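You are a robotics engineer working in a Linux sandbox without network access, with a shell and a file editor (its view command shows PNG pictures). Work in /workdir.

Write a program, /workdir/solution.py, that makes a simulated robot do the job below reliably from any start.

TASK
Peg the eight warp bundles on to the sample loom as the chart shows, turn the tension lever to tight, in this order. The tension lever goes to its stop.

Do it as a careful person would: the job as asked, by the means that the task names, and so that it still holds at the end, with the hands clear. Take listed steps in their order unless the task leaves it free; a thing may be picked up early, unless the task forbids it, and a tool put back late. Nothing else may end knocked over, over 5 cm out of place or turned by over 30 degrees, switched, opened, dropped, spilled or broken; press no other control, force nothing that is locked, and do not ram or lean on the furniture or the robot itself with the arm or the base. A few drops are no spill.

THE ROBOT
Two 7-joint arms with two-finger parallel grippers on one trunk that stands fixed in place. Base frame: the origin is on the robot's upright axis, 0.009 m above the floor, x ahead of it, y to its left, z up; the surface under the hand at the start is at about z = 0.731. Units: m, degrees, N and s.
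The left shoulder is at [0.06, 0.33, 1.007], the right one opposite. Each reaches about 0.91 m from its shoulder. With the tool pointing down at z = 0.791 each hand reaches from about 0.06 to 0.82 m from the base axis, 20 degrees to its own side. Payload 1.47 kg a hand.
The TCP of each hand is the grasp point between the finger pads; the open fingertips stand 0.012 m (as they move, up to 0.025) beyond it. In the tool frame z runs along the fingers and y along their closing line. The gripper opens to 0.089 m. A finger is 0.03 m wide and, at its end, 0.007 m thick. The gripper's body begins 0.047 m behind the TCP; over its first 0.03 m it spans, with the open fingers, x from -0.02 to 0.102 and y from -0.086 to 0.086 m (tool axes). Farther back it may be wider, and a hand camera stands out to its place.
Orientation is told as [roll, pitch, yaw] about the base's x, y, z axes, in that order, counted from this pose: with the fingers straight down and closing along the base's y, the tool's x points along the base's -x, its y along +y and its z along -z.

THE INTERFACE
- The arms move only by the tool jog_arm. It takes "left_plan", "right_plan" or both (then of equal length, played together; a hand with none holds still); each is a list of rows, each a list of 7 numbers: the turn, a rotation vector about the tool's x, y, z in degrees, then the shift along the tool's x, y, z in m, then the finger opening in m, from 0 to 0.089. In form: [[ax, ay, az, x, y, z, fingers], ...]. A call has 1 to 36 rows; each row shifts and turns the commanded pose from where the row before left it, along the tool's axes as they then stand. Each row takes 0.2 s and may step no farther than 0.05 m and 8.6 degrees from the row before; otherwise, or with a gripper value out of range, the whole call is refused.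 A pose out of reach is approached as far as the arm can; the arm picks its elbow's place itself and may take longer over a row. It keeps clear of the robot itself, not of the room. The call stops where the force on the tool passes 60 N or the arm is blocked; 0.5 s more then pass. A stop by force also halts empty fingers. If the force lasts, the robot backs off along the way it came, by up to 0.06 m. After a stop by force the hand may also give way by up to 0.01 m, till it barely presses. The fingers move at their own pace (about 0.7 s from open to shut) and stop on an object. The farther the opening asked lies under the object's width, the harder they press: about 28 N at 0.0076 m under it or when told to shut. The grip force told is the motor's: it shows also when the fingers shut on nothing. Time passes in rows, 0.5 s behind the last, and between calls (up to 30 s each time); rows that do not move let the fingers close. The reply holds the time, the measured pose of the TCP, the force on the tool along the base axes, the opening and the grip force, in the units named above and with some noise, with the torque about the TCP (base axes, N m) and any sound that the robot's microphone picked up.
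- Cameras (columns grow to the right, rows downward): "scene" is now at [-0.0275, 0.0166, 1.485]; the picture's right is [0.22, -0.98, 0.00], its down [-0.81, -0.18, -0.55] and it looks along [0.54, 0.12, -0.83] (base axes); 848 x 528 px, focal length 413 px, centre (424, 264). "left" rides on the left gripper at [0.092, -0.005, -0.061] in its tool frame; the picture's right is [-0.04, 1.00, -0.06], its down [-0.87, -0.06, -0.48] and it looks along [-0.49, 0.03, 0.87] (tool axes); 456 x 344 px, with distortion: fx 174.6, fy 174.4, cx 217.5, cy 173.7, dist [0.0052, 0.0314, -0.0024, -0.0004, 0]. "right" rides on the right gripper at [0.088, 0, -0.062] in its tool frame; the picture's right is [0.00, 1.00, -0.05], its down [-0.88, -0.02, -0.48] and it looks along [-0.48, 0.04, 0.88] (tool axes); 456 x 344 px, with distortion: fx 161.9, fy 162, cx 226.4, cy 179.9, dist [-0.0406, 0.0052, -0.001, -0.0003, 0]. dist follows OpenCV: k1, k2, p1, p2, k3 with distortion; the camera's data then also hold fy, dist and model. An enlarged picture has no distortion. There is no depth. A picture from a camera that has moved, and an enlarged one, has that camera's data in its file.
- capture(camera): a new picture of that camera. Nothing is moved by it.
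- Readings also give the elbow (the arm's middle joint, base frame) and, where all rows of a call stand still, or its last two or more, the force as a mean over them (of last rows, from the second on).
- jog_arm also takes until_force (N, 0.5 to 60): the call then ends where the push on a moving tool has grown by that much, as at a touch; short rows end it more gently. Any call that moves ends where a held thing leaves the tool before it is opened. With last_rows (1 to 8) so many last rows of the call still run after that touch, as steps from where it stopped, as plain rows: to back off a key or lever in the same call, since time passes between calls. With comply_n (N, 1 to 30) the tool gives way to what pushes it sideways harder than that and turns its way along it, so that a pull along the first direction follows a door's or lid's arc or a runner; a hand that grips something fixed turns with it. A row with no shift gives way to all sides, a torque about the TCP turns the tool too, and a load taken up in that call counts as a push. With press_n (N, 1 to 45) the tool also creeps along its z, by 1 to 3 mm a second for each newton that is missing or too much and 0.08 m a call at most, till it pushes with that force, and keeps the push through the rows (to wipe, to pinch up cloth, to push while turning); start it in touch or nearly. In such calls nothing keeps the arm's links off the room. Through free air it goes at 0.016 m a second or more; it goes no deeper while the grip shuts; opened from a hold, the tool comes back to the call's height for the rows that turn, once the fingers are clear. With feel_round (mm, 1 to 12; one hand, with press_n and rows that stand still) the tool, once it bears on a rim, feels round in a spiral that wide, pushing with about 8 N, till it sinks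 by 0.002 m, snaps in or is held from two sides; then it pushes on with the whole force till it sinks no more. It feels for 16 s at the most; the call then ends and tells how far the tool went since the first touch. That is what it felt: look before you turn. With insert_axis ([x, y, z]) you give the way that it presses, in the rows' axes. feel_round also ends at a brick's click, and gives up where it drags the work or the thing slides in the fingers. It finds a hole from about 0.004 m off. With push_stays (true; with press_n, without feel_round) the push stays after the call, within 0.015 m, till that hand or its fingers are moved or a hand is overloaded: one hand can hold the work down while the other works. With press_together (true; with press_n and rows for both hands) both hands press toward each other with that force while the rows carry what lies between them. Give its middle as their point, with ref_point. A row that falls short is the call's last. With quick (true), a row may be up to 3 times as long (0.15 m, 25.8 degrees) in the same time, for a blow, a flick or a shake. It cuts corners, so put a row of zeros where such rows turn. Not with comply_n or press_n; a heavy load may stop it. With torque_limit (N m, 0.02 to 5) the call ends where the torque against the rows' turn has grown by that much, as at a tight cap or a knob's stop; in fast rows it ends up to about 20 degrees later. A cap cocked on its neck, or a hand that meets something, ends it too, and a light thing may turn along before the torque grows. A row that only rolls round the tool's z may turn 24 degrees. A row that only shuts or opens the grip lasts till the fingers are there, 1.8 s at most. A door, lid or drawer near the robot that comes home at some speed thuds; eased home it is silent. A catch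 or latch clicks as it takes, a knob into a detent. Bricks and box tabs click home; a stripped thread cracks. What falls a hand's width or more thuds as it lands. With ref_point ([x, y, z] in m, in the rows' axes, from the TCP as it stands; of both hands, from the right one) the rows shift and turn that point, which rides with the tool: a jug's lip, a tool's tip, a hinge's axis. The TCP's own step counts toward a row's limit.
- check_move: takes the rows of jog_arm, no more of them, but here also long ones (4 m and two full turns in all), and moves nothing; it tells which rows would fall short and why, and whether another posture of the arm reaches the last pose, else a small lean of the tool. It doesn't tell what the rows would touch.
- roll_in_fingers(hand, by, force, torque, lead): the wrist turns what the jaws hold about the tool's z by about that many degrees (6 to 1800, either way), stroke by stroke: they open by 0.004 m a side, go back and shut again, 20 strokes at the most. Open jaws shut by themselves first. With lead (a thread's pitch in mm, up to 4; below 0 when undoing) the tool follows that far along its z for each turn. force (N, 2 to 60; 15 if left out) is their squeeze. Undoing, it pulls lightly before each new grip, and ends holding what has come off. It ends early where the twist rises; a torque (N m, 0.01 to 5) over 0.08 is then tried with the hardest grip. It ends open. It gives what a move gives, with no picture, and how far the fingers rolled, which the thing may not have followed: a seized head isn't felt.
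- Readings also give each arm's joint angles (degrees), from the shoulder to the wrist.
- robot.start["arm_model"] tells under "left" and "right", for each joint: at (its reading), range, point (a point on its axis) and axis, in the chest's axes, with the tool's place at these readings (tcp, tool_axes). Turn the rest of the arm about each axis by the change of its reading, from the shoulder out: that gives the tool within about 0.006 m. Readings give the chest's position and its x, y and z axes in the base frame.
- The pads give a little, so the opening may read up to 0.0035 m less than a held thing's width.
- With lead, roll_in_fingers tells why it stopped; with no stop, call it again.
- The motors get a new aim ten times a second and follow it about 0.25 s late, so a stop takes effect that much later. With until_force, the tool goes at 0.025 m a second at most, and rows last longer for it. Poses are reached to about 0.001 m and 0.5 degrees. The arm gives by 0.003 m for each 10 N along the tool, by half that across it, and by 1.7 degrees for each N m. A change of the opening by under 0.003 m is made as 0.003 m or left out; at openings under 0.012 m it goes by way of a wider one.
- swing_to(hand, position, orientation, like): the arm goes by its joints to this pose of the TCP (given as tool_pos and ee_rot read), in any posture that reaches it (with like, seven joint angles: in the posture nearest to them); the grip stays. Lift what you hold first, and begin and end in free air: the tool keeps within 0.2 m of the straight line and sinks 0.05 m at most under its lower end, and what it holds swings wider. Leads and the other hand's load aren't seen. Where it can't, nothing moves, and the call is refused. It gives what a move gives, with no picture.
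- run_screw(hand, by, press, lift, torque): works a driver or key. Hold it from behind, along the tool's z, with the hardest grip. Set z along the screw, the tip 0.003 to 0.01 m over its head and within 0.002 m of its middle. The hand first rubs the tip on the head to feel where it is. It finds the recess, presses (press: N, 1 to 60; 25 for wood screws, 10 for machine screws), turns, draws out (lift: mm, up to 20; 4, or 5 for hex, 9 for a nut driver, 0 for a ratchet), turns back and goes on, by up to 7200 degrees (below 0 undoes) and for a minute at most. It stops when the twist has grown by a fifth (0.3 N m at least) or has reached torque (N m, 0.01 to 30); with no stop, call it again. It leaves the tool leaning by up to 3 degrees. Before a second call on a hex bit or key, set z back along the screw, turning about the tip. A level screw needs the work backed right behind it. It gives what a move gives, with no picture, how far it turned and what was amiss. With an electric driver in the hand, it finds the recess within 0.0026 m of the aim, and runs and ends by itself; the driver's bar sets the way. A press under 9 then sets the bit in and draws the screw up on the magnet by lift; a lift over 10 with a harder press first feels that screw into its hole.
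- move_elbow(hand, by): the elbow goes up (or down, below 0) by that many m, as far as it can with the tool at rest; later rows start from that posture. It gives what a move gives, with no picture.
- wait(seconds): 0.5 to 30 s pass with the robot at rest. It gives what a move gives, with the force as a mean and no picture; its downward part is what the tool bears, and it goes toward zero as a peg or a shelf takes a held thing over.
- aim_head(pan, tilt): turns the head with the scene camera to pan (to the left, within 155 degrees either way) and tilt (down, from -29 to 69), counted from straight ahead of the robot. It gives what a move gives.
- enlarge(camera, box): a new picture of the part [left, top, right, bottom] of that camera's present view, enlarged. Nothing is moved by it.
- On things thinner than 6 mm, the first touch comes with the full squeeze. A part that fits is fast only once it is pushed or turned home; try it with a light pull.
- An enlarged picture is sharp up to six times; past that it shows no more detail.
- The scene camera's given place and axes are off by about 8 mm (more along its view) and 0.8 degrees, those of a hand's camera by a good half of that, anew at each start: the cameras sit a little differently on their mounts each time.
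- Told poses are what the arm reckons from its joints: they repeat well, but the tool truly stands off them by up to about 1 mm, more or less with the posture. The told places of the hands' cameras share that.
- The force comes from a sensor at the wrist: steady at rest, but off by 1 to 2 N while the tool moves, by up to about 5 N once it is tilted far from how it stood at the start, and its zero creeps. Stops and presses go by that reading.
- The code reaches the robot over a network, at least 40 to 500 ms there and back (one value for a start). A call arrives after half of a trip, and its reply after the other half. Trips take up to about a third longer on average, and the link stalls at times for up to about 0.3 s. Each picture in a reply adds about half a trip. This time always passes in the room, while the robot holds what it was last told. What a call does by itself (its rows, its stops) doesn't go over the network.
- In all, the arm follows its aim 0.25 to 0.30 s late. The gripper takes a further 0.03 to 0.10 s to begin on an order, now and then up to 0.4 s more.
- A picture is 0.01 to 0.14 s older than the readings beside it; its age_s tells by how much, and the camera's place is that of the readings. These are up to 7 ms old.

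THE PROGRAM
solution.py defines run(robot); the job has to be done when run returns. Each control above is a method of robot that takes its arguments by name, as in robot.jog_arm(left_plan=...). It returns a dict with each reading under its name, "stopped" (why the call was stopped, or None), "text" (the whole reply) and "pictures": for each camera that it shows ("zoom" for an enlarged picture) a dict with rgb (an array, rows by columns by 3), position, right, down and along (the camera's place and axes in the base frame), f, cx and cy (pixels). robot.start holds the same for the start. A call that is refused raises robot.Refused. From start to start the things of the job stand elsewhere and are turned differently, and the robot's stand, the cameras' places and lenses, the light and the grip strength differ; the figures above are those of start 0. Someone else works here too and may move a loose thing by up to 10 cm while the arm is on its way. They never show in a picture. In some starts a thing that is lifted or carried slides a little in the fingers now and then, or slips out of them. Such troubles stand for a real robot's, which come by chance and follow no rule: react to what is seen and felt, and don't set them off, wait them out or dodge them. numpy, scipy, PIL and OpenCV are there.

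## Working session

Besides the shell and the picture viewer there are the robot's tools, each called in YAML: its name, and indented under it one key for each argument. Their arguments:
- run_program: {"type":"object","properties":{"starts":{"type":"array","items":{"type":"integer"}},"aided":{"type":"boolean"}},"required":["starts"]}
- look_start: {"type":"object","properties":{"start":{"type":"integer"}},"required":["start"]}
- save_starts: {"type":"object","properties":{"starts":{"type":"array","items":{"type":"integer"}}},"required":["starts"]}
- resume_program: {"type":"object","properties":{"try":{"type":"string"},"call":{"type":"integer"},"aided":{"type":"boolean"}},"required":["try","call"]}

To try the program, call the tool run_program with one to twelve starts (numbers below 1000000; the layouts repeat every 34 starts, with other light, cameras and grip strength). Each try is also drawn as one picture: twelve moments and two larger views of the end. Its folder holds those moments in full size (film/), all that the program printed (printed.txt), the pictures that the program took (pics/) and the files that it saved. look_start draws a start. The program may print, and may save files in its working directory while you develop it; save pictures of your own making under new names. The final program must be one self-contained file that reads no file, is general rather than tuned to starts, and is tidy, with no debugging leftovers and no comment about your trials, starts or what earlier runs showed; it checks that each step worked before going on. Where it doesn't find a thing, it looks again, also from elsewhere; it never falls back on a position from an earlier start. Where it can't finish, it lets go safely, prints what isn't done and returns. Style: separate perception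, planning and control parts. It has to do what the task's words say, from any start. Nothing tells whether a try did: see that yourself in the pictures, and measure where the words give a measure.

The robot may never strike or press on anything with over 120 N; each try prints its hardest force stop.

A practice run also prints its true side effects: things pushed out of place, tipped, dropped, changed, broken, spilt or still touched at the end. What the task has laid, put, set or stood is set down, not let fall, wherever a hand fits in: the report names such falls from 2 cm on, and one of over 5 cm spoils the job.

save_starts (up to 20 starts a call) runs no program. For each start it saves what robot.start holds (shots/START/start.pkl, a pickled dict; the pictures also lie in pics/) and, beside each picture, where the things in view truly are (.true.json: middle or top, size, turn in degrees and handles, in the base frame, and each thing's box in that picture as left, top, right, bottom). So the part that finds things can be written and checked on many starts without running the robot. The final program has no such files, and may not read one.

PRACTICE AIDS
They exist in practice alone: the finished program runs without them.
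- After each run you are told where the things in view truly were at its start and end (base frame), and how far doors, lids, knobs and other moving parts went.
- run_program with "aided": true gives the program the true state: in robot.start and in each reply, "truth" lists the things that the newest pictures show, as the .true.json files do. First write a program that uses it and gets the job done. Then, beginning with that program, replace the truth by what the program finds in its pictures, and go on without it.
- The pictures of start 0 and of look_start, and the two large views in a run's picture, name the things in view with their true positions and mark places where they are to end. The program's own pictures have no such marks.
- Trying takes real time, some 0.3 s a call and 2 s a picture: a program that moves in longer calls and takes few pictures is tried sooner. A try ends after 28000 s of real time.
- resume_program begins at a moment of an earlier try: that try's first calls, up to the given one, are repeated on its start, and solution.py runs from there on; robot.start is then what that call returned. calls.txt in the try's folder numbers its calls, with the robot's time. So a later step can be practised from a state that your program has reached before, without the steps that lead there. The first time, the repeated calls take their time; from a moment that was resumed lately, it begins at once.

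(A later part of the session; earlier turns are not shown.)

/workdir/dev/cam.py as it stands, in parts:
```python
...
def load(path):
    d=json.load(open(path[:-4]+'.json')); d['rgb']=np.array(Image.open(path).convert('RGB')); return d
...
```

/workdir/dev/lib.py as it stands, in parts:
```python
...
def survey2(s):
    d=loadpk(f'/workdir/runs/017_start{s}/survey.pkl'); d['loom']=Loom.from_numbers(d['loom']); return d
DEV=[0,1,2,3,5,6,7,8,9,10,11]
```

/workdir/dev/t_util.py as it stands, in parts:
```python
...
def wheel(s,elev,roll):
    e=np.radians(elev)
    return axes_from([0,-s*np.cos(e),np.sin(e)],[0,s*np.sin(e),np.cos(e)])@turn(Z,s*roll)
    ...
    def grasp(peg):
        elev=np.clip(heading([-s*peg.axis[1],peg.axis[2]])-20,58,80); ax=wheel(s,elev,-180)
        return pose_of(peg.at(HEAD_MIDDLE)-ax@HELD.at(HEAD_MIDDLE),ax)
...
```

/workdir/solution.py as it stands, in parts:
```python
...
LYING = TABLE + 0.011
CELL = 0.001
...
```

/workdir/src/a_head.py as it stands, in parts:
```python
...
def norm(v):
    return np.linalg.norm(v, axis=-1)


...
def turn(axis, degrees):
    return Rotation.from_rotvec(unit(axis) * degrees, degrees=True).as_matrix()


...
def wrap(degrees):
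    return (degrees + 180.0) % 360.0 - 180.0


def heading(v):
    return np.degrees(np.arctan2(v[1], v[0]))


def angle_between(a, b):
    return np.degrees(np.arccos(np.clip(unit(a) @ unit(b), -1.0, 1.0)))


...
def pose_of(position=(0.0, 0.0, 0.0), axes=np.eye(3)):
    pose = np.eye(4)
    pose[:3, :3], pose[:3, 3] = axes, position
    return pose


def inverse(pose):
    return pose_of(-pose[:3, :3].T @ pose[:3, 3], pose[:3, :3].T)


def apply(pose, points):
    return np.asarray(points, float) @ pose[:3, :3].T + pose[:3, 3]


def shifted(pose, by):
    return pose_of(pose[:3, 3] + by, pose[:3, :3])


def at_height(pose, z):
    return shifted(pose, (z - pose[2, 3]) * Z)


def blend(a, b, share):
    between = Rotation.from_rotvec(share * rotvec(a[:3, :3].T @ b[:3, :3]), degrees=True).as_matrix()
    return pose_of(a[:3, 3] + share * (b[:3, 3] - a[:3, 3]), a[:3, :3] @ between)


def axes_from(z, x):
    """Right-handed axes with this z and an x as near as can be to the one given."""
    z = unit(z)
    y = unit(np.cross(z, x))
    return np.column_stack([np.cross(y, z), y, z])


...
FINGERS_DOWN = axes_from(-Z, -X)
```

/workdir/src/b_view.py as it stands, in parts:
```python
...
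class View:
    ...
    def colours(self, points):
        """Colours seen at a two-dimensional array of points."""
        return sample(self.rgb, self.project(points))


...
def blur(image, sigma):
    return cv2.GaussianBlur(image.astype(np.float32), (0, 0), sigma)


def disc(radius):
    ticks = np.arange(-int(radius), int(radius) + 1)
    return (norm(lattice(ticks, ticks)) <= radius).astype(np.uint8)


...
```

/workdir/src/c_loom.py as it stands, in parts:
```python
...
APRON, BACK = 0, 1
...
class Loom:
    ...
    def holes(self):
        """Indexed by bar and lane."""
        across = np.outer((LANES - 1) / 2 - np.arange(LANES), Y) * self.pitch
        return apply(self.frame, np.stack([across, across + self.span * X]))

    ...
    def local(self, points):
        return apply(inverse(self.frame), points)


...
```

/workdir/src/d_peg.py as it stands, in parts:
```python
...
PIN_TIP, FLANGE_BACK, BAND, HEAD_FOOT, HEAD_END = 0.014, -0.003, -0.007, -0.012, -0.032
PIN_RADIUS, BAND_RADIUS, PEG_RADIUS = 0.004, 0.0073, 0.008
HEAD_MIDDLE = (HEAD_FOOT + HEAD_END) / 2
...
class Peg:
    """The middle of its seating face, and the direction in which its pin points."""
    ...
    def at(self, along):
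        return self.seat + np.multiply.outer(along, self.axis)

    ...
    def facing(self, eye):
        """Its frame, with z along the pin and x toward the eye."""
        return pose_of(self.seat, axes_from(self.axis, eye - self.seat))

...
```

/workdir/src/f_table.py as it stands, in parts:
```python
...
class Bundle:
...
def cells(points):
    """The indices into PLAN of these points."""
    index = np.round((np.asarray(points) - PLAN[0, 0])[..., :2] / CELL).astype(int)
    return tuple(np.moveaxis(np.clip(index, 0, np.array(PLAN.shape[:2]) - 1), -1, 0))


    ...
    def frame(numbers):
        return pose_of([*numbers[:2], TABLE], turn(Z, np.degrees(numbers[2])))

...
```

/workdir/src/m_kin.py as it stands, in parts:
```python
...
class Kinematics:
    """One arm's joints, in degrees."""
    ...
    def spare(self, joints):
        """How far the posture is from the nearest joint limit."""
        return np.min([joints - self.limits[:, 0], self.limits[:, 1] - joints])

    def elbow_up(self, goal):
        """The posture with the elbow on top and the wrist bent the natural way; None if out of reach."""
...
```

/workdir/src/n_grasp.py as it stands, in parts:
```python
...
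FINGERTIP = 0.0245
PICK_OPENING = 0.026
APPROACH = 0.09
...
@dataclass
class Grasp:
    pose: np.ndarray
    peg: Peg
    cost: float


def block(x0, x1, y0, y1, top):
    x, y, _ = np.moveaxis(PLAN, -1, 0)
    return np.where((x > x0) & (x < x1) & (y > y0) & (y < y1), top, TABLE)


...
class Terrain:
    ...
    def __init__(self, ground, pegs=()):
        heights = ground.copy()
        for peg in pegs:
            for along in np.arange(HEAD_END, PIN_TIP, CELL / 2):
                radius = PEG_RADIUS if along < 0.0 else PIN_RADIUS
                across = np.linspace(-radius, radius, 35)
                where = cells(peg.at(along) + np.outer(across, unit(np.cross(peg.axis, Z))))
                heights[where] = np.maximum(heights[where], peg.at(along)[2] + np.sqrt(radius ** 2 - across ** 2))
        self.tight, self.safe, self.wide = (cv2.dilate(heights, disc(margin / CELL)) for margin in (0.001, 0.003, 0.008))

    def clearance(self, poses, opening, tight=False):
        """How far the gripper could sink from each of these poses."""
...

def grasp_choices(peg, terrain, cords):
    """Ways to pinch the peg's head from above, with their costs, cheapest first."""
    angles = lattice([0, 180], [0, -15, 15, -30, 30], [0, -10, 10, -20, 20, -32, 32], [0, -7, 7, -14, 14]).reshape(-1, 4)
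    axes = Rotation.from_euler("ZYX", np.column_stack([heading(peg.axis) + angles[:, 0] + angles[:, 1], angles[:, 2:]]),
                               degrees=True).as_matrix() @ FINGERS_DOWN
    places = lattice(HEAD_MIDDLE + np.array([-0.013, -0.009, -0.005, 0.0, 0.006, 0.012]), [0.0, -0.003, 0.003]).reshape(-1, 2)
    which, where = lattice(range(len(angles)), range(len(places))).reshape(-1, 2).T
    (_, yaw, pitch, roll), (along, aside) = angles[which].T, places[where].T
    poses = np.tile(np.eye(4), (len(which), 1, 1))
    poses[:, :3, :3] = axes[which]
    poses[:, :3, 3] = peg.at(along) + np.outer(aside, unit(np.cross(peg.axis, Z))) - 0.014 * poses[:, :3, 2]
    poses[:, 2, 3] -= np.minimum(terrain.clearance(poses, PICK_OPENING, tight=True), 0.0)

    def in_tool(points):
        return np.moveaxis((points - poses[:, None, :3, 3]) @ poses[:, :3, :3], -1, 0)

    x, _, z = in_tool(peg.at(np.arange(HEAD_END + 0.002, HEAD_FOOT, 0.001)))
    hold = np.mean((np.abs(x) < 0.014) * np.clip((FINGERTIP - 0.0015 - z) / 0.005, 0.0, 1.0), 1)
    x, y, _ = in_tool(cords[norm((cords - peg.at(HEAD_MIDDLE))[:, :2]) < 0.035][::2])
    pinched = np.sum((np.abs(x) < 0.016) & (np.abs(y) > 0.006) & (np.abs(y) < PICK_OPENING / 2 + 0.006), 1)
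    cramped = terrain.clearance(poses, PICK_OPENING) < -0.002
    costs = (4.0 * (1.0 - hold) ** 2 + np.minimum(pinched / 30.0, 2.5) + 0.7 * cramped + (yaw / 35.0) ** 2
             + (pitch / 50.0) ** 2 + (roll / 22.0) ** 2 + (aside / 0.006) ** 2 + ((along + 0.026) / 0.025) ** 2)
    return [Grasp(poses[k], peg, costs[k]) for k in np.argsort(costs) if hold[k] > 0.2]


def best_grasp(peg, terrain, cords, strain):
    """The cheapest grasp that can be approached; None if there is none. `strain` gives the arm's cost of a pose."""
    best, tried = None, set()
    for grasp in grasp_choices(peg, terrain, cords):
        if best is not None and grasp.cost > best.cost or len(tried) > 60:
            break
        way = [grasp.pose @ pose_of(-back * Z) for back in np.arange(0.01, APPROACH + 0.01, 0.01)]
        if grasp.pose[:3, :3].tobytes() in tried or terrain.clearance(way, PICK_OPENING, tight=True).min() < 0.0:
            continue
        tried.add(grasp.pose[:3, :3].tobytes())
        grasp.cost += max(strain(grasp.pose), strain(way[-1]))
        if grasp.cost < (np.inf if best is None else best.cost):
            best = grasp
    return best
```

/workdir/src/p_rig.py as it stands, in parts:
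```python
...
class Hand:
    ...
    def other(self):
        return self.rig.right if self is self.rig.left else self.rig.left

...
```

View /tmp/m.png

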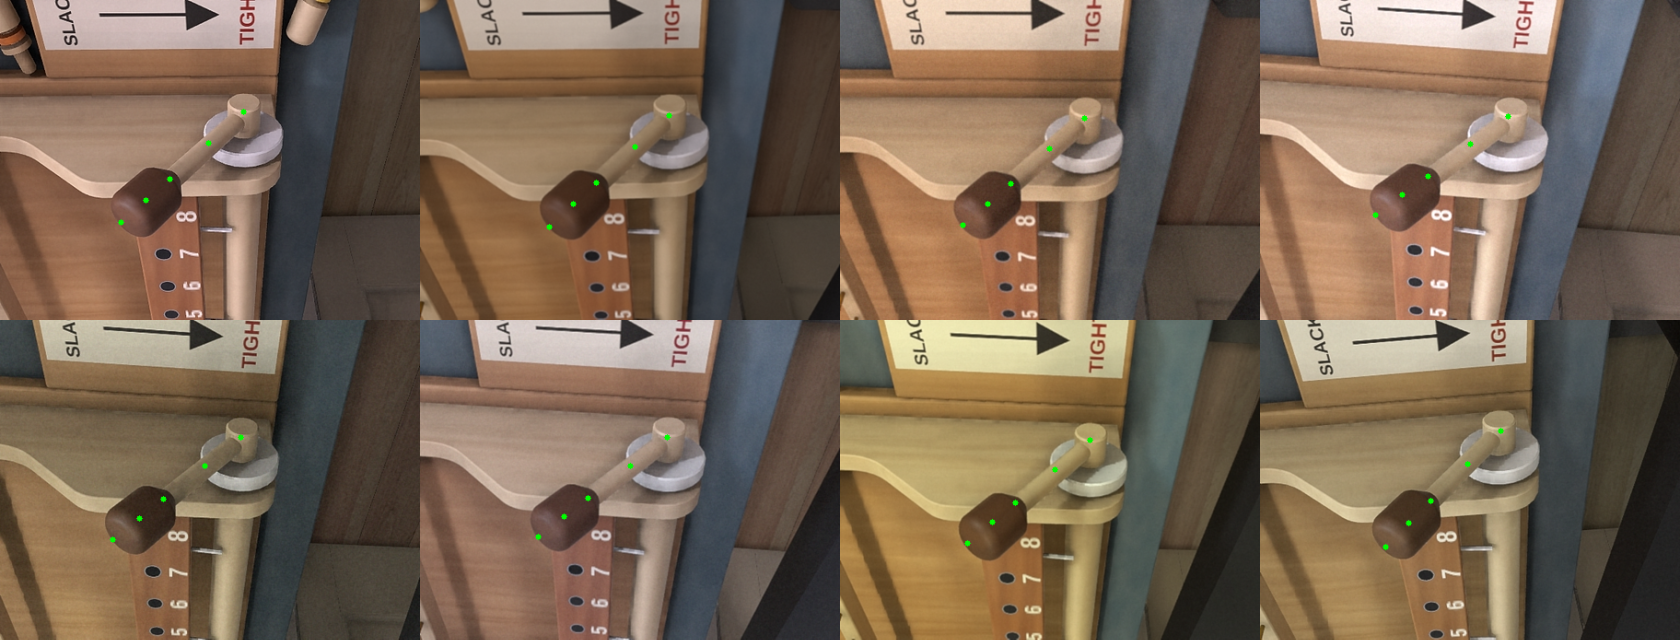

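```bash
cd /workdir && python3 - <<'E'
s=open('src/n_grasp.py').read()
s=s.replace('''class Grasp:
    pose: np.ndarray
    peg: Peg
    cost: float
''','''class Grasp:
    """A pinch on a peg's head or, without a peg, on a cord."""
    pose: np.ndarray
    peg: Peg | None
    cost: float
''')
s=s.replace('''        heights = ground.copy()
        for peg in pegs:
            for along in np.arange(HEAD_END, PIN_TIP, CELL / 2):
                radius = PEG_RADIUS if along < 0.0 else PIN_RADIUS
                across = np.linspace(-radius, radius, 35)
''','''        heights, gives_way = ground.copy(), 0.002
        for peg in pegs:
            for along in np.arange(HEAD_END, PIN_TIP - gives_way, CELL / 2):
                radius = PEG_RADIUS if along < 0.0 else PIN_RADIUS
                across = np.linspace(-1.0, 1.0, 35) * (radius - gives_way)
''')
s=s.replace('def grasp_choices(peg','def peg_grasps(peg')
s=s.replace('''def best_grasp(peg, terrain, cords, strain):''','''def cord_grasps(cord, terrain, cords):
    """Ways to pinch a cord where it runs straight and alone, cheapest first."""
    grasps = []
    for point in cord[::12]:
        near = cord[norm(cord - point) < 0.01]
        spreads, directions = np.linalg.eigh((near - point).T @ (near - point) / len(near))
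        if len(near) < 25 or spreads[-1] < 0.005 ** 2:
            continue
        middle = near.mean(0)
        middle[2] = terrain.tight[cells(middle)] + FINGERTIP + 0.0015
        for along, yaw in itertools.product((directions[:, -1], -directions[:, -1]), (0, -25, 25)):
            pose = pose_of(middle, axes_from(-Z, turn(Z, yaw) @ along))
            own, every = (np.sum(np.abs(apply(inverse(pose), points)[:, :2]).max(1) < 0.023) for points in (cord, cords))
            if every == own and terrain.clearance(pose, PICK_OPENING) > -0.0005 and terrain.clearance(pose, 0.004) > -0.0005:
                grasps.append(Grasp(pose, None, 2.0 + 0.4 * max(own / len(near), 2.4) + (yaw / 50.0) ** 2))
    return sorted(grasps, key=lambda grasp: grasp.cost)


def best_grasp(grasps, terrain, strain):''')
s=s.replace("for grasp in grasp_choices(peg, terrain, cords):","for grasp in grasps:")
s+='''def lift_path(grasp, bundle, terrain):
    """Poses that peel the bundle off the table toward its far end, so that it drags as little as may be."""
    start = grasp.pose @ pose_of(-APPROACH * Z)
    ends = [peg.at(BAND) for peg in bundle.pegs] if len(bundle.pegs) > 1 else [grasp.pose[:3, 3], *bundle.cord]
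    far = max(ends, key=lambda end: norm(end - grasp.pose[:3, 3])) if grasp.peg else grasp.pose[:3, 3]
    over = at_height(pose_of(far, start[:3, :3]), LYING + 0.20)
    path = [blend(start, over, share) for share in np.linspace(0.25, 1.0, 4)]
    path = [shifted(pose, np.clip(0.02 - terrain.clearance(pose, PICK_OPENING)[0], 0.0, 0.08) * Z) for pose in path]
    return [start, *path, at_height(over, LYING + 0.31)]


def free_patch(terrain, cords, side):
    """Two spots on open, level ground, for laying a bundle down from one to the other."""
    uneven = cv2.morphologyEx(terrain.tight, cv2.MORPH_GRADIENT, disc(1)) > 0.002
    uneven[cells(cords)] = True
    allowed = block(-0.06, 0.28, *sorted([0.2 * side, 0.57 * side]), 0.0) == 0.0
    room, stride = ndimage.distance_transform_edt(allowed & ~uneven), int(0.10 / CELL)
    both = np.minimum(room[stride:] - 0.015 / CELL, room[:-stride])
    i, j = np.unravel_index(blur(both, 8.0).argmax(), both.shape)
    return [np.r_[PLAN[row, j, :2], terrain.tight[row, j]] for row in (i + stride, i)]


'''
open('src/n_grasp.py','w').write(s)
E
cat > src/o_poses.py <<'E'
# ======================================================================================
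# Planning: a bundle between two hands, and the lever
# ======================================================================================

CORD_LENGTH = 0.236
HELD = Peg(np.array([-0.0105, 0.0, 0.039]), turn(Y, -20.0) @ Z)   # in tool axes: a peg held ready for its hole


def inward(side, elevation, roll):
    """Tool axes that point toward the other hand's side; the camera is on top at roll 0 and below at -180."""
    return turn(X, -side * elevation) @ axes_from(-side * Y, Z) @ turn(Z, side * roll)


def attitude(side, pose):
    """The elevation and roll of a tool that points inward."""
    elevation = heading([-side * pose[1, 2], pose[2, 2]])
    roll = side * heading(inward(side, elevation, 0.0).T @ pose[:3, 0])
    return np.array([elevation, wrap(roll + 90.0) - 90.0])


def bringing(held_point, place, axes):
    """The tool pose with these axes that has a point of what it holds at this place."""
    return pose_of(place - axes @ held_point, axes)


def is_ready(held):
    """Whether a peg held like this can be pressed into its hole."""
    off = held.at(HEAD_MIDDLE) - HELD.at(HEAD_MIDDLE)
    return angle_between(held.axis, HELD.axis) < 19.0 and abs(off[0]) < 0.007 and -0.007 < off[2] < 0.009


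def station_top(loom):
    """Where a bundle is held up for its pegs to be caught: beside the loom, with room for an arm below it."""
    x, y, z = loom.point(0.09, -0.28, 0.69)
    return np.array([max(x, 0.45), max(y, -0.14), z])


def within_reach(kinematics, pose):
    """The pose, with the tool leaning outward as far as the arm needs to reach it."""
    hinge = np.cross(pose[:3, 3] - kinematics.shoulder, Z)
    choices = [pose_of(pose[:3, 3], turn(hinge, lean) @ pose[:3, :3]) for lean in range(0, 70, 6)]
    return next((choice for choice in choices if kinematics.ease(choice) > 12.0), pose)


def passing_path(side, pose, held, place, final_attitude, bulge):
    """Poses that take a held peg's cord end to this place, bowing out to the hand's own side."""
    band, first = held.at(BAND), attitude(side, pose)
    start = apply(pose, band)
    return [bringing(band, start + share * (place - start) + side * bulge * np.sin(np.pi * share) * Y,
                     inward(side, *(first + share * (final_attitude - first)))) for share in np.linspace(0.125, 1.0, 8)]


def catching_pose(side, peg):
    elevation = np.clip(heading([-side * peg.axis[1], peg.axis[2]]) - 20.0, 56.0, 80.0)
    return bringing(HELD.at(HEAD_MIDDLE), peg.at(HEAD_MIDDLE), inward(side, elevation, -180.0))


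@dataclass
class Socket:
    """A hole, and the yaw with which a hand comes to it."""
    hole: np.ndarray
    yaw: float

    def pose(self, side, held, offset):
        """The tool pose that has the held peg upright, with its tip so far from the hole's mouth."""
        axes = turn(Z, self.yaw) @ inward(side, -70.0, 0.0)
        pin = axes @ held.axis
        return bringing(held.at(PIN_TIP), self.hole + offset, turn(np.cross(pin, -Z), angle_between(pin, -Z)) @ axes)


def share_out(hands, loom, lane):
    """For each hand its socket in this lane, such that both arms are at ease."""
    def best(hand, bar):
        sockets = {lean: Socket(loom.holes[bar, lane], loom.yaw + hand.side * lean) for lean in (0, 10, 20, 30)}
        return max(((min(hand.kinematics.ease(socket.pose(hand.side, hand.held, 0.08 * Z)), 30.0) - lean / 2, socket)
                    for lean, socket in sockets.items()), key=lambda choice: choice[0])

    plans = [[best(hand, bar) for hand, bar in zip(hands, bars)] for bars in ((BACK, APRON), (APRON, BACK))]
    plan = max(plans, key=lambda choices: min(ease for ease, _ in choices))
    return {hand: socket for hand, (_, socket) in zip(hands, plan)}


def lever_pose(loom, angle, back=0.0):
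    """The tool pose that holds the lever's knob end-on."""
    return loom.frame @ pose_of(LEVER_PIVOT, turn(Y, angle)) @ pose_of((KNOB_MIDDLE + 0.006 + back) * Z, FINGERS_DOWN)


E
cat > src/g_lever.py <<'E'
# ======================================================================================
# Perception: the tension lever (in the loom's frame)
# ======================================================================================

LEVER_PIVOT = np.array([-0.046, -0.157, -0.018])
KNOB_MIDDLE, KNOB_RADIUS = 0.076, 0.012


def lever_angle(view):
    """How far the lever leans toward the back bar, which is its slack side; None if its knob is not seen."""
    angles, scores = np.arange(-50.0, 61.0), []
    for angle in angles:
        lever = Peg(LEVER_PIVOT, turn(Y, angle) @ Z)
        across = np.outer(KNOB_RADIUS * np.array([-1.3, -0.7, 0.0, 0.7, 1.3]), lever.facing(view.eye)[:3, 1])
        knob = np.sqrt(view.colours(lever.at(KNOB_MIDDLE + np.linspace(-0.011, 0.011, 9))[:, None] + across))
        stem = np.sqrt(view.colours(lever.at(np.linspace(0.02, 0.045, 9))[None]))
        colour = np.median(knob[:, 1:-1], (0, 1))
        scores.append(np.minimum(norm(knob[:, [0, -1]] - colour), 3.0).mean() - norm(knob[:, 1:-1] - colour).mean()
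                      + np.clip(stem - colour, -1.0, 2.0).mean())
    return angles[ndimage.gaussian_filter1d(scores, 1.5).argmax()] if max(scores) > 2.0 else None


E
python3 - <<'E'
s=open('/workdir/src/m_kin.py').read()
s=s.rstrip('\n')+'''

    def ease(self, goal):
        """How many degrees the arm is from a joint limit or from being stretched out at this pose."""
        joints = self.elbow_up(goal)
        return -90.0 if joints is None else min(self.spare(joints), joints[3] - 20.0)


'''
open('/workdir/src/m_kin.py','w').write(s)
E
cat > /tmp/a.py <<'E'
exec(open('/workdir/dev/lib.py').read())
print([lever_angle(survey2(s)['lever']) for s in DEV])
exec(open('/workdir/dev/t_util.py').read())
for s in (1,-1):
    print(np.abs(inward(s,33,-100)-wheel(s,33,-100)).max(),attitude(s,pose_of(axes=wheel(s,70,-180))),attitude(s,pose_of(axes=wheel(s,-70,0))))
def kin(s):
    S=pickle.load(open(f'/workdir/shots/{s}/start.pkl','rb')); chest=pose_of(S['chest position'],np.array(S['chest axes']).T)
    return {sg:Kinematics(S['arm_model'][n],chest) for n,sg in (('left',1),('right',-1))}
for s in DEV:
    lo=survey2(s)['loom']; K=kin(s); top=station_top(lo); r=[]
    for sg in (1,-1):
        r.append([round(K[sg].ease(p)) for p in [bringing(HELD.at(BAND),top,inward(sg,0,-180))]+[bringing(HELD.at(BAND),top-0.28*Z,inward(sg,e,-180)) for e in (56,80)]])
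    w=[lo.local(apply(bringing(HELD.at(BAND),top-0.28*Z,inward(1,e,-180)),-0.258*Z)).round(3) for e in (56,80)]
    print(s,lo.frame[:3,3],top,lo.local(top)[:2],r,w)
E
python3 /tmp/a.py
```

```text
[np.float64(34.0), np.float64(34.0), np.float64(34.0), np.float64(34.0), np.float64(34.0), np.float64(34.0), np.float64(33.0), np.float64(35.0), np.float64(36.0), np.float64(34.0), np.float64(35.0)]
0.0 [  70. -180.] [-70.   0.]
0.0 [  70. -180.] [-70.   0.]
0 [0.4237 0.1718 0.8053] [ 0.5159 -0.1075  1.4953] [ 0.09 -0.28] [[40, 28, 6], [48, 45, 14]] [array([ 0.091, -0.124,  0.165]), array([ 0.09 , -0.238,  0.123])]
1 [0.4008 0.1407 0.8061] [ 0.5221 -0.1272  1.4961] [ 0.09 -0.28] [[34, 27, 5], [45, 44, 15]] [array([ 0.108, -0.125,  0.165]), array([ 0.095, -0.238,  0.123])]
2 [0.4155 0.1138 0.8224] [ 0.5288 -0.14    1.5124] [ 0.0915 -0.2625] [[21, 26, 4], [36, 45, 14]] [array([ 0.105, -0.107,  0.165]), array([ 0.095, -0.22 ,  0.123])]
3 [0.4576 0.1322 0.8203] [ 0.5689 -0.14    1.5103] [ 0.09 -0.28] [[-90, 26, 4], [17, 43, 12]] [array([ 0.102, -0.125,  0.165]), array([ 0.093, -0.238,  0.123])]
5 [0.3932 0.116  0.8072] [ 0.4509 -0.14    1.4972] [ 0.0863 -0.2479] [[52, 25, 5], [61, 40, 21]] [array([ 0.069, -0.093,  0.165]), array([ 0.082, -0.206,  0.123])]
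6 [0.3392 0.1458 0.8167] [ 0.45   -0.1274  1.5067] [ 0.092  -0.2801] [[51, 26, 5], [60, 40, 18]] [array([ 0.103, -0.125,  0.165]), array([ 0.095, -0.238,  0.123])]
7 [0.3298 0.1156 0.8196] [ 0.45   -0.14    1.5096] [ 0.1042 -0.2625] [[49, 25, 5], [58, 40, 19]] [array([ 0.114, -0.107,  0.165]), array([ 0.107, -0.22 ,  0.123])]
8 [0.3262 0.0918 0.8184] [ 0.45   -0.14    1.5084] [ 0.1007 -0.2427] [[49, 25, 5], [58, 40, 19]] [array([ 0.116, -0.088,  0.165]), array([ 0.105, -0.2  ,  0.123])]
9 [0.3847 0.0969 0.8063] [ 0.4862 -0.14    1.4963] [ 0.0916 -0.2409] [[44, 26, 5], [54, 41, 18]] [array([ 0.098, -0.085,  0.165]), array([ 0.093, -0.199,  0.123])]
10 [0.3235 0.015  0.8091] [ 0.45   -0.14    1.4991] [ 0.132  -0.1503] [[52, 25, 5], [61, 40, 20]] [array([0.126, 0.005, 0.165]), array([ 0.13 , -0.108,  0.123])]
11 [0.4512 0.1346 0.8072] [ 0.5577 -0.1396  1.4972] [ 0.09 -0.28] [[9, 26, 4], [31, 45, 13]] [array([ 0.099, -0.125,  0.165]), array([ 0.093, -0.238,  0.123])]
```

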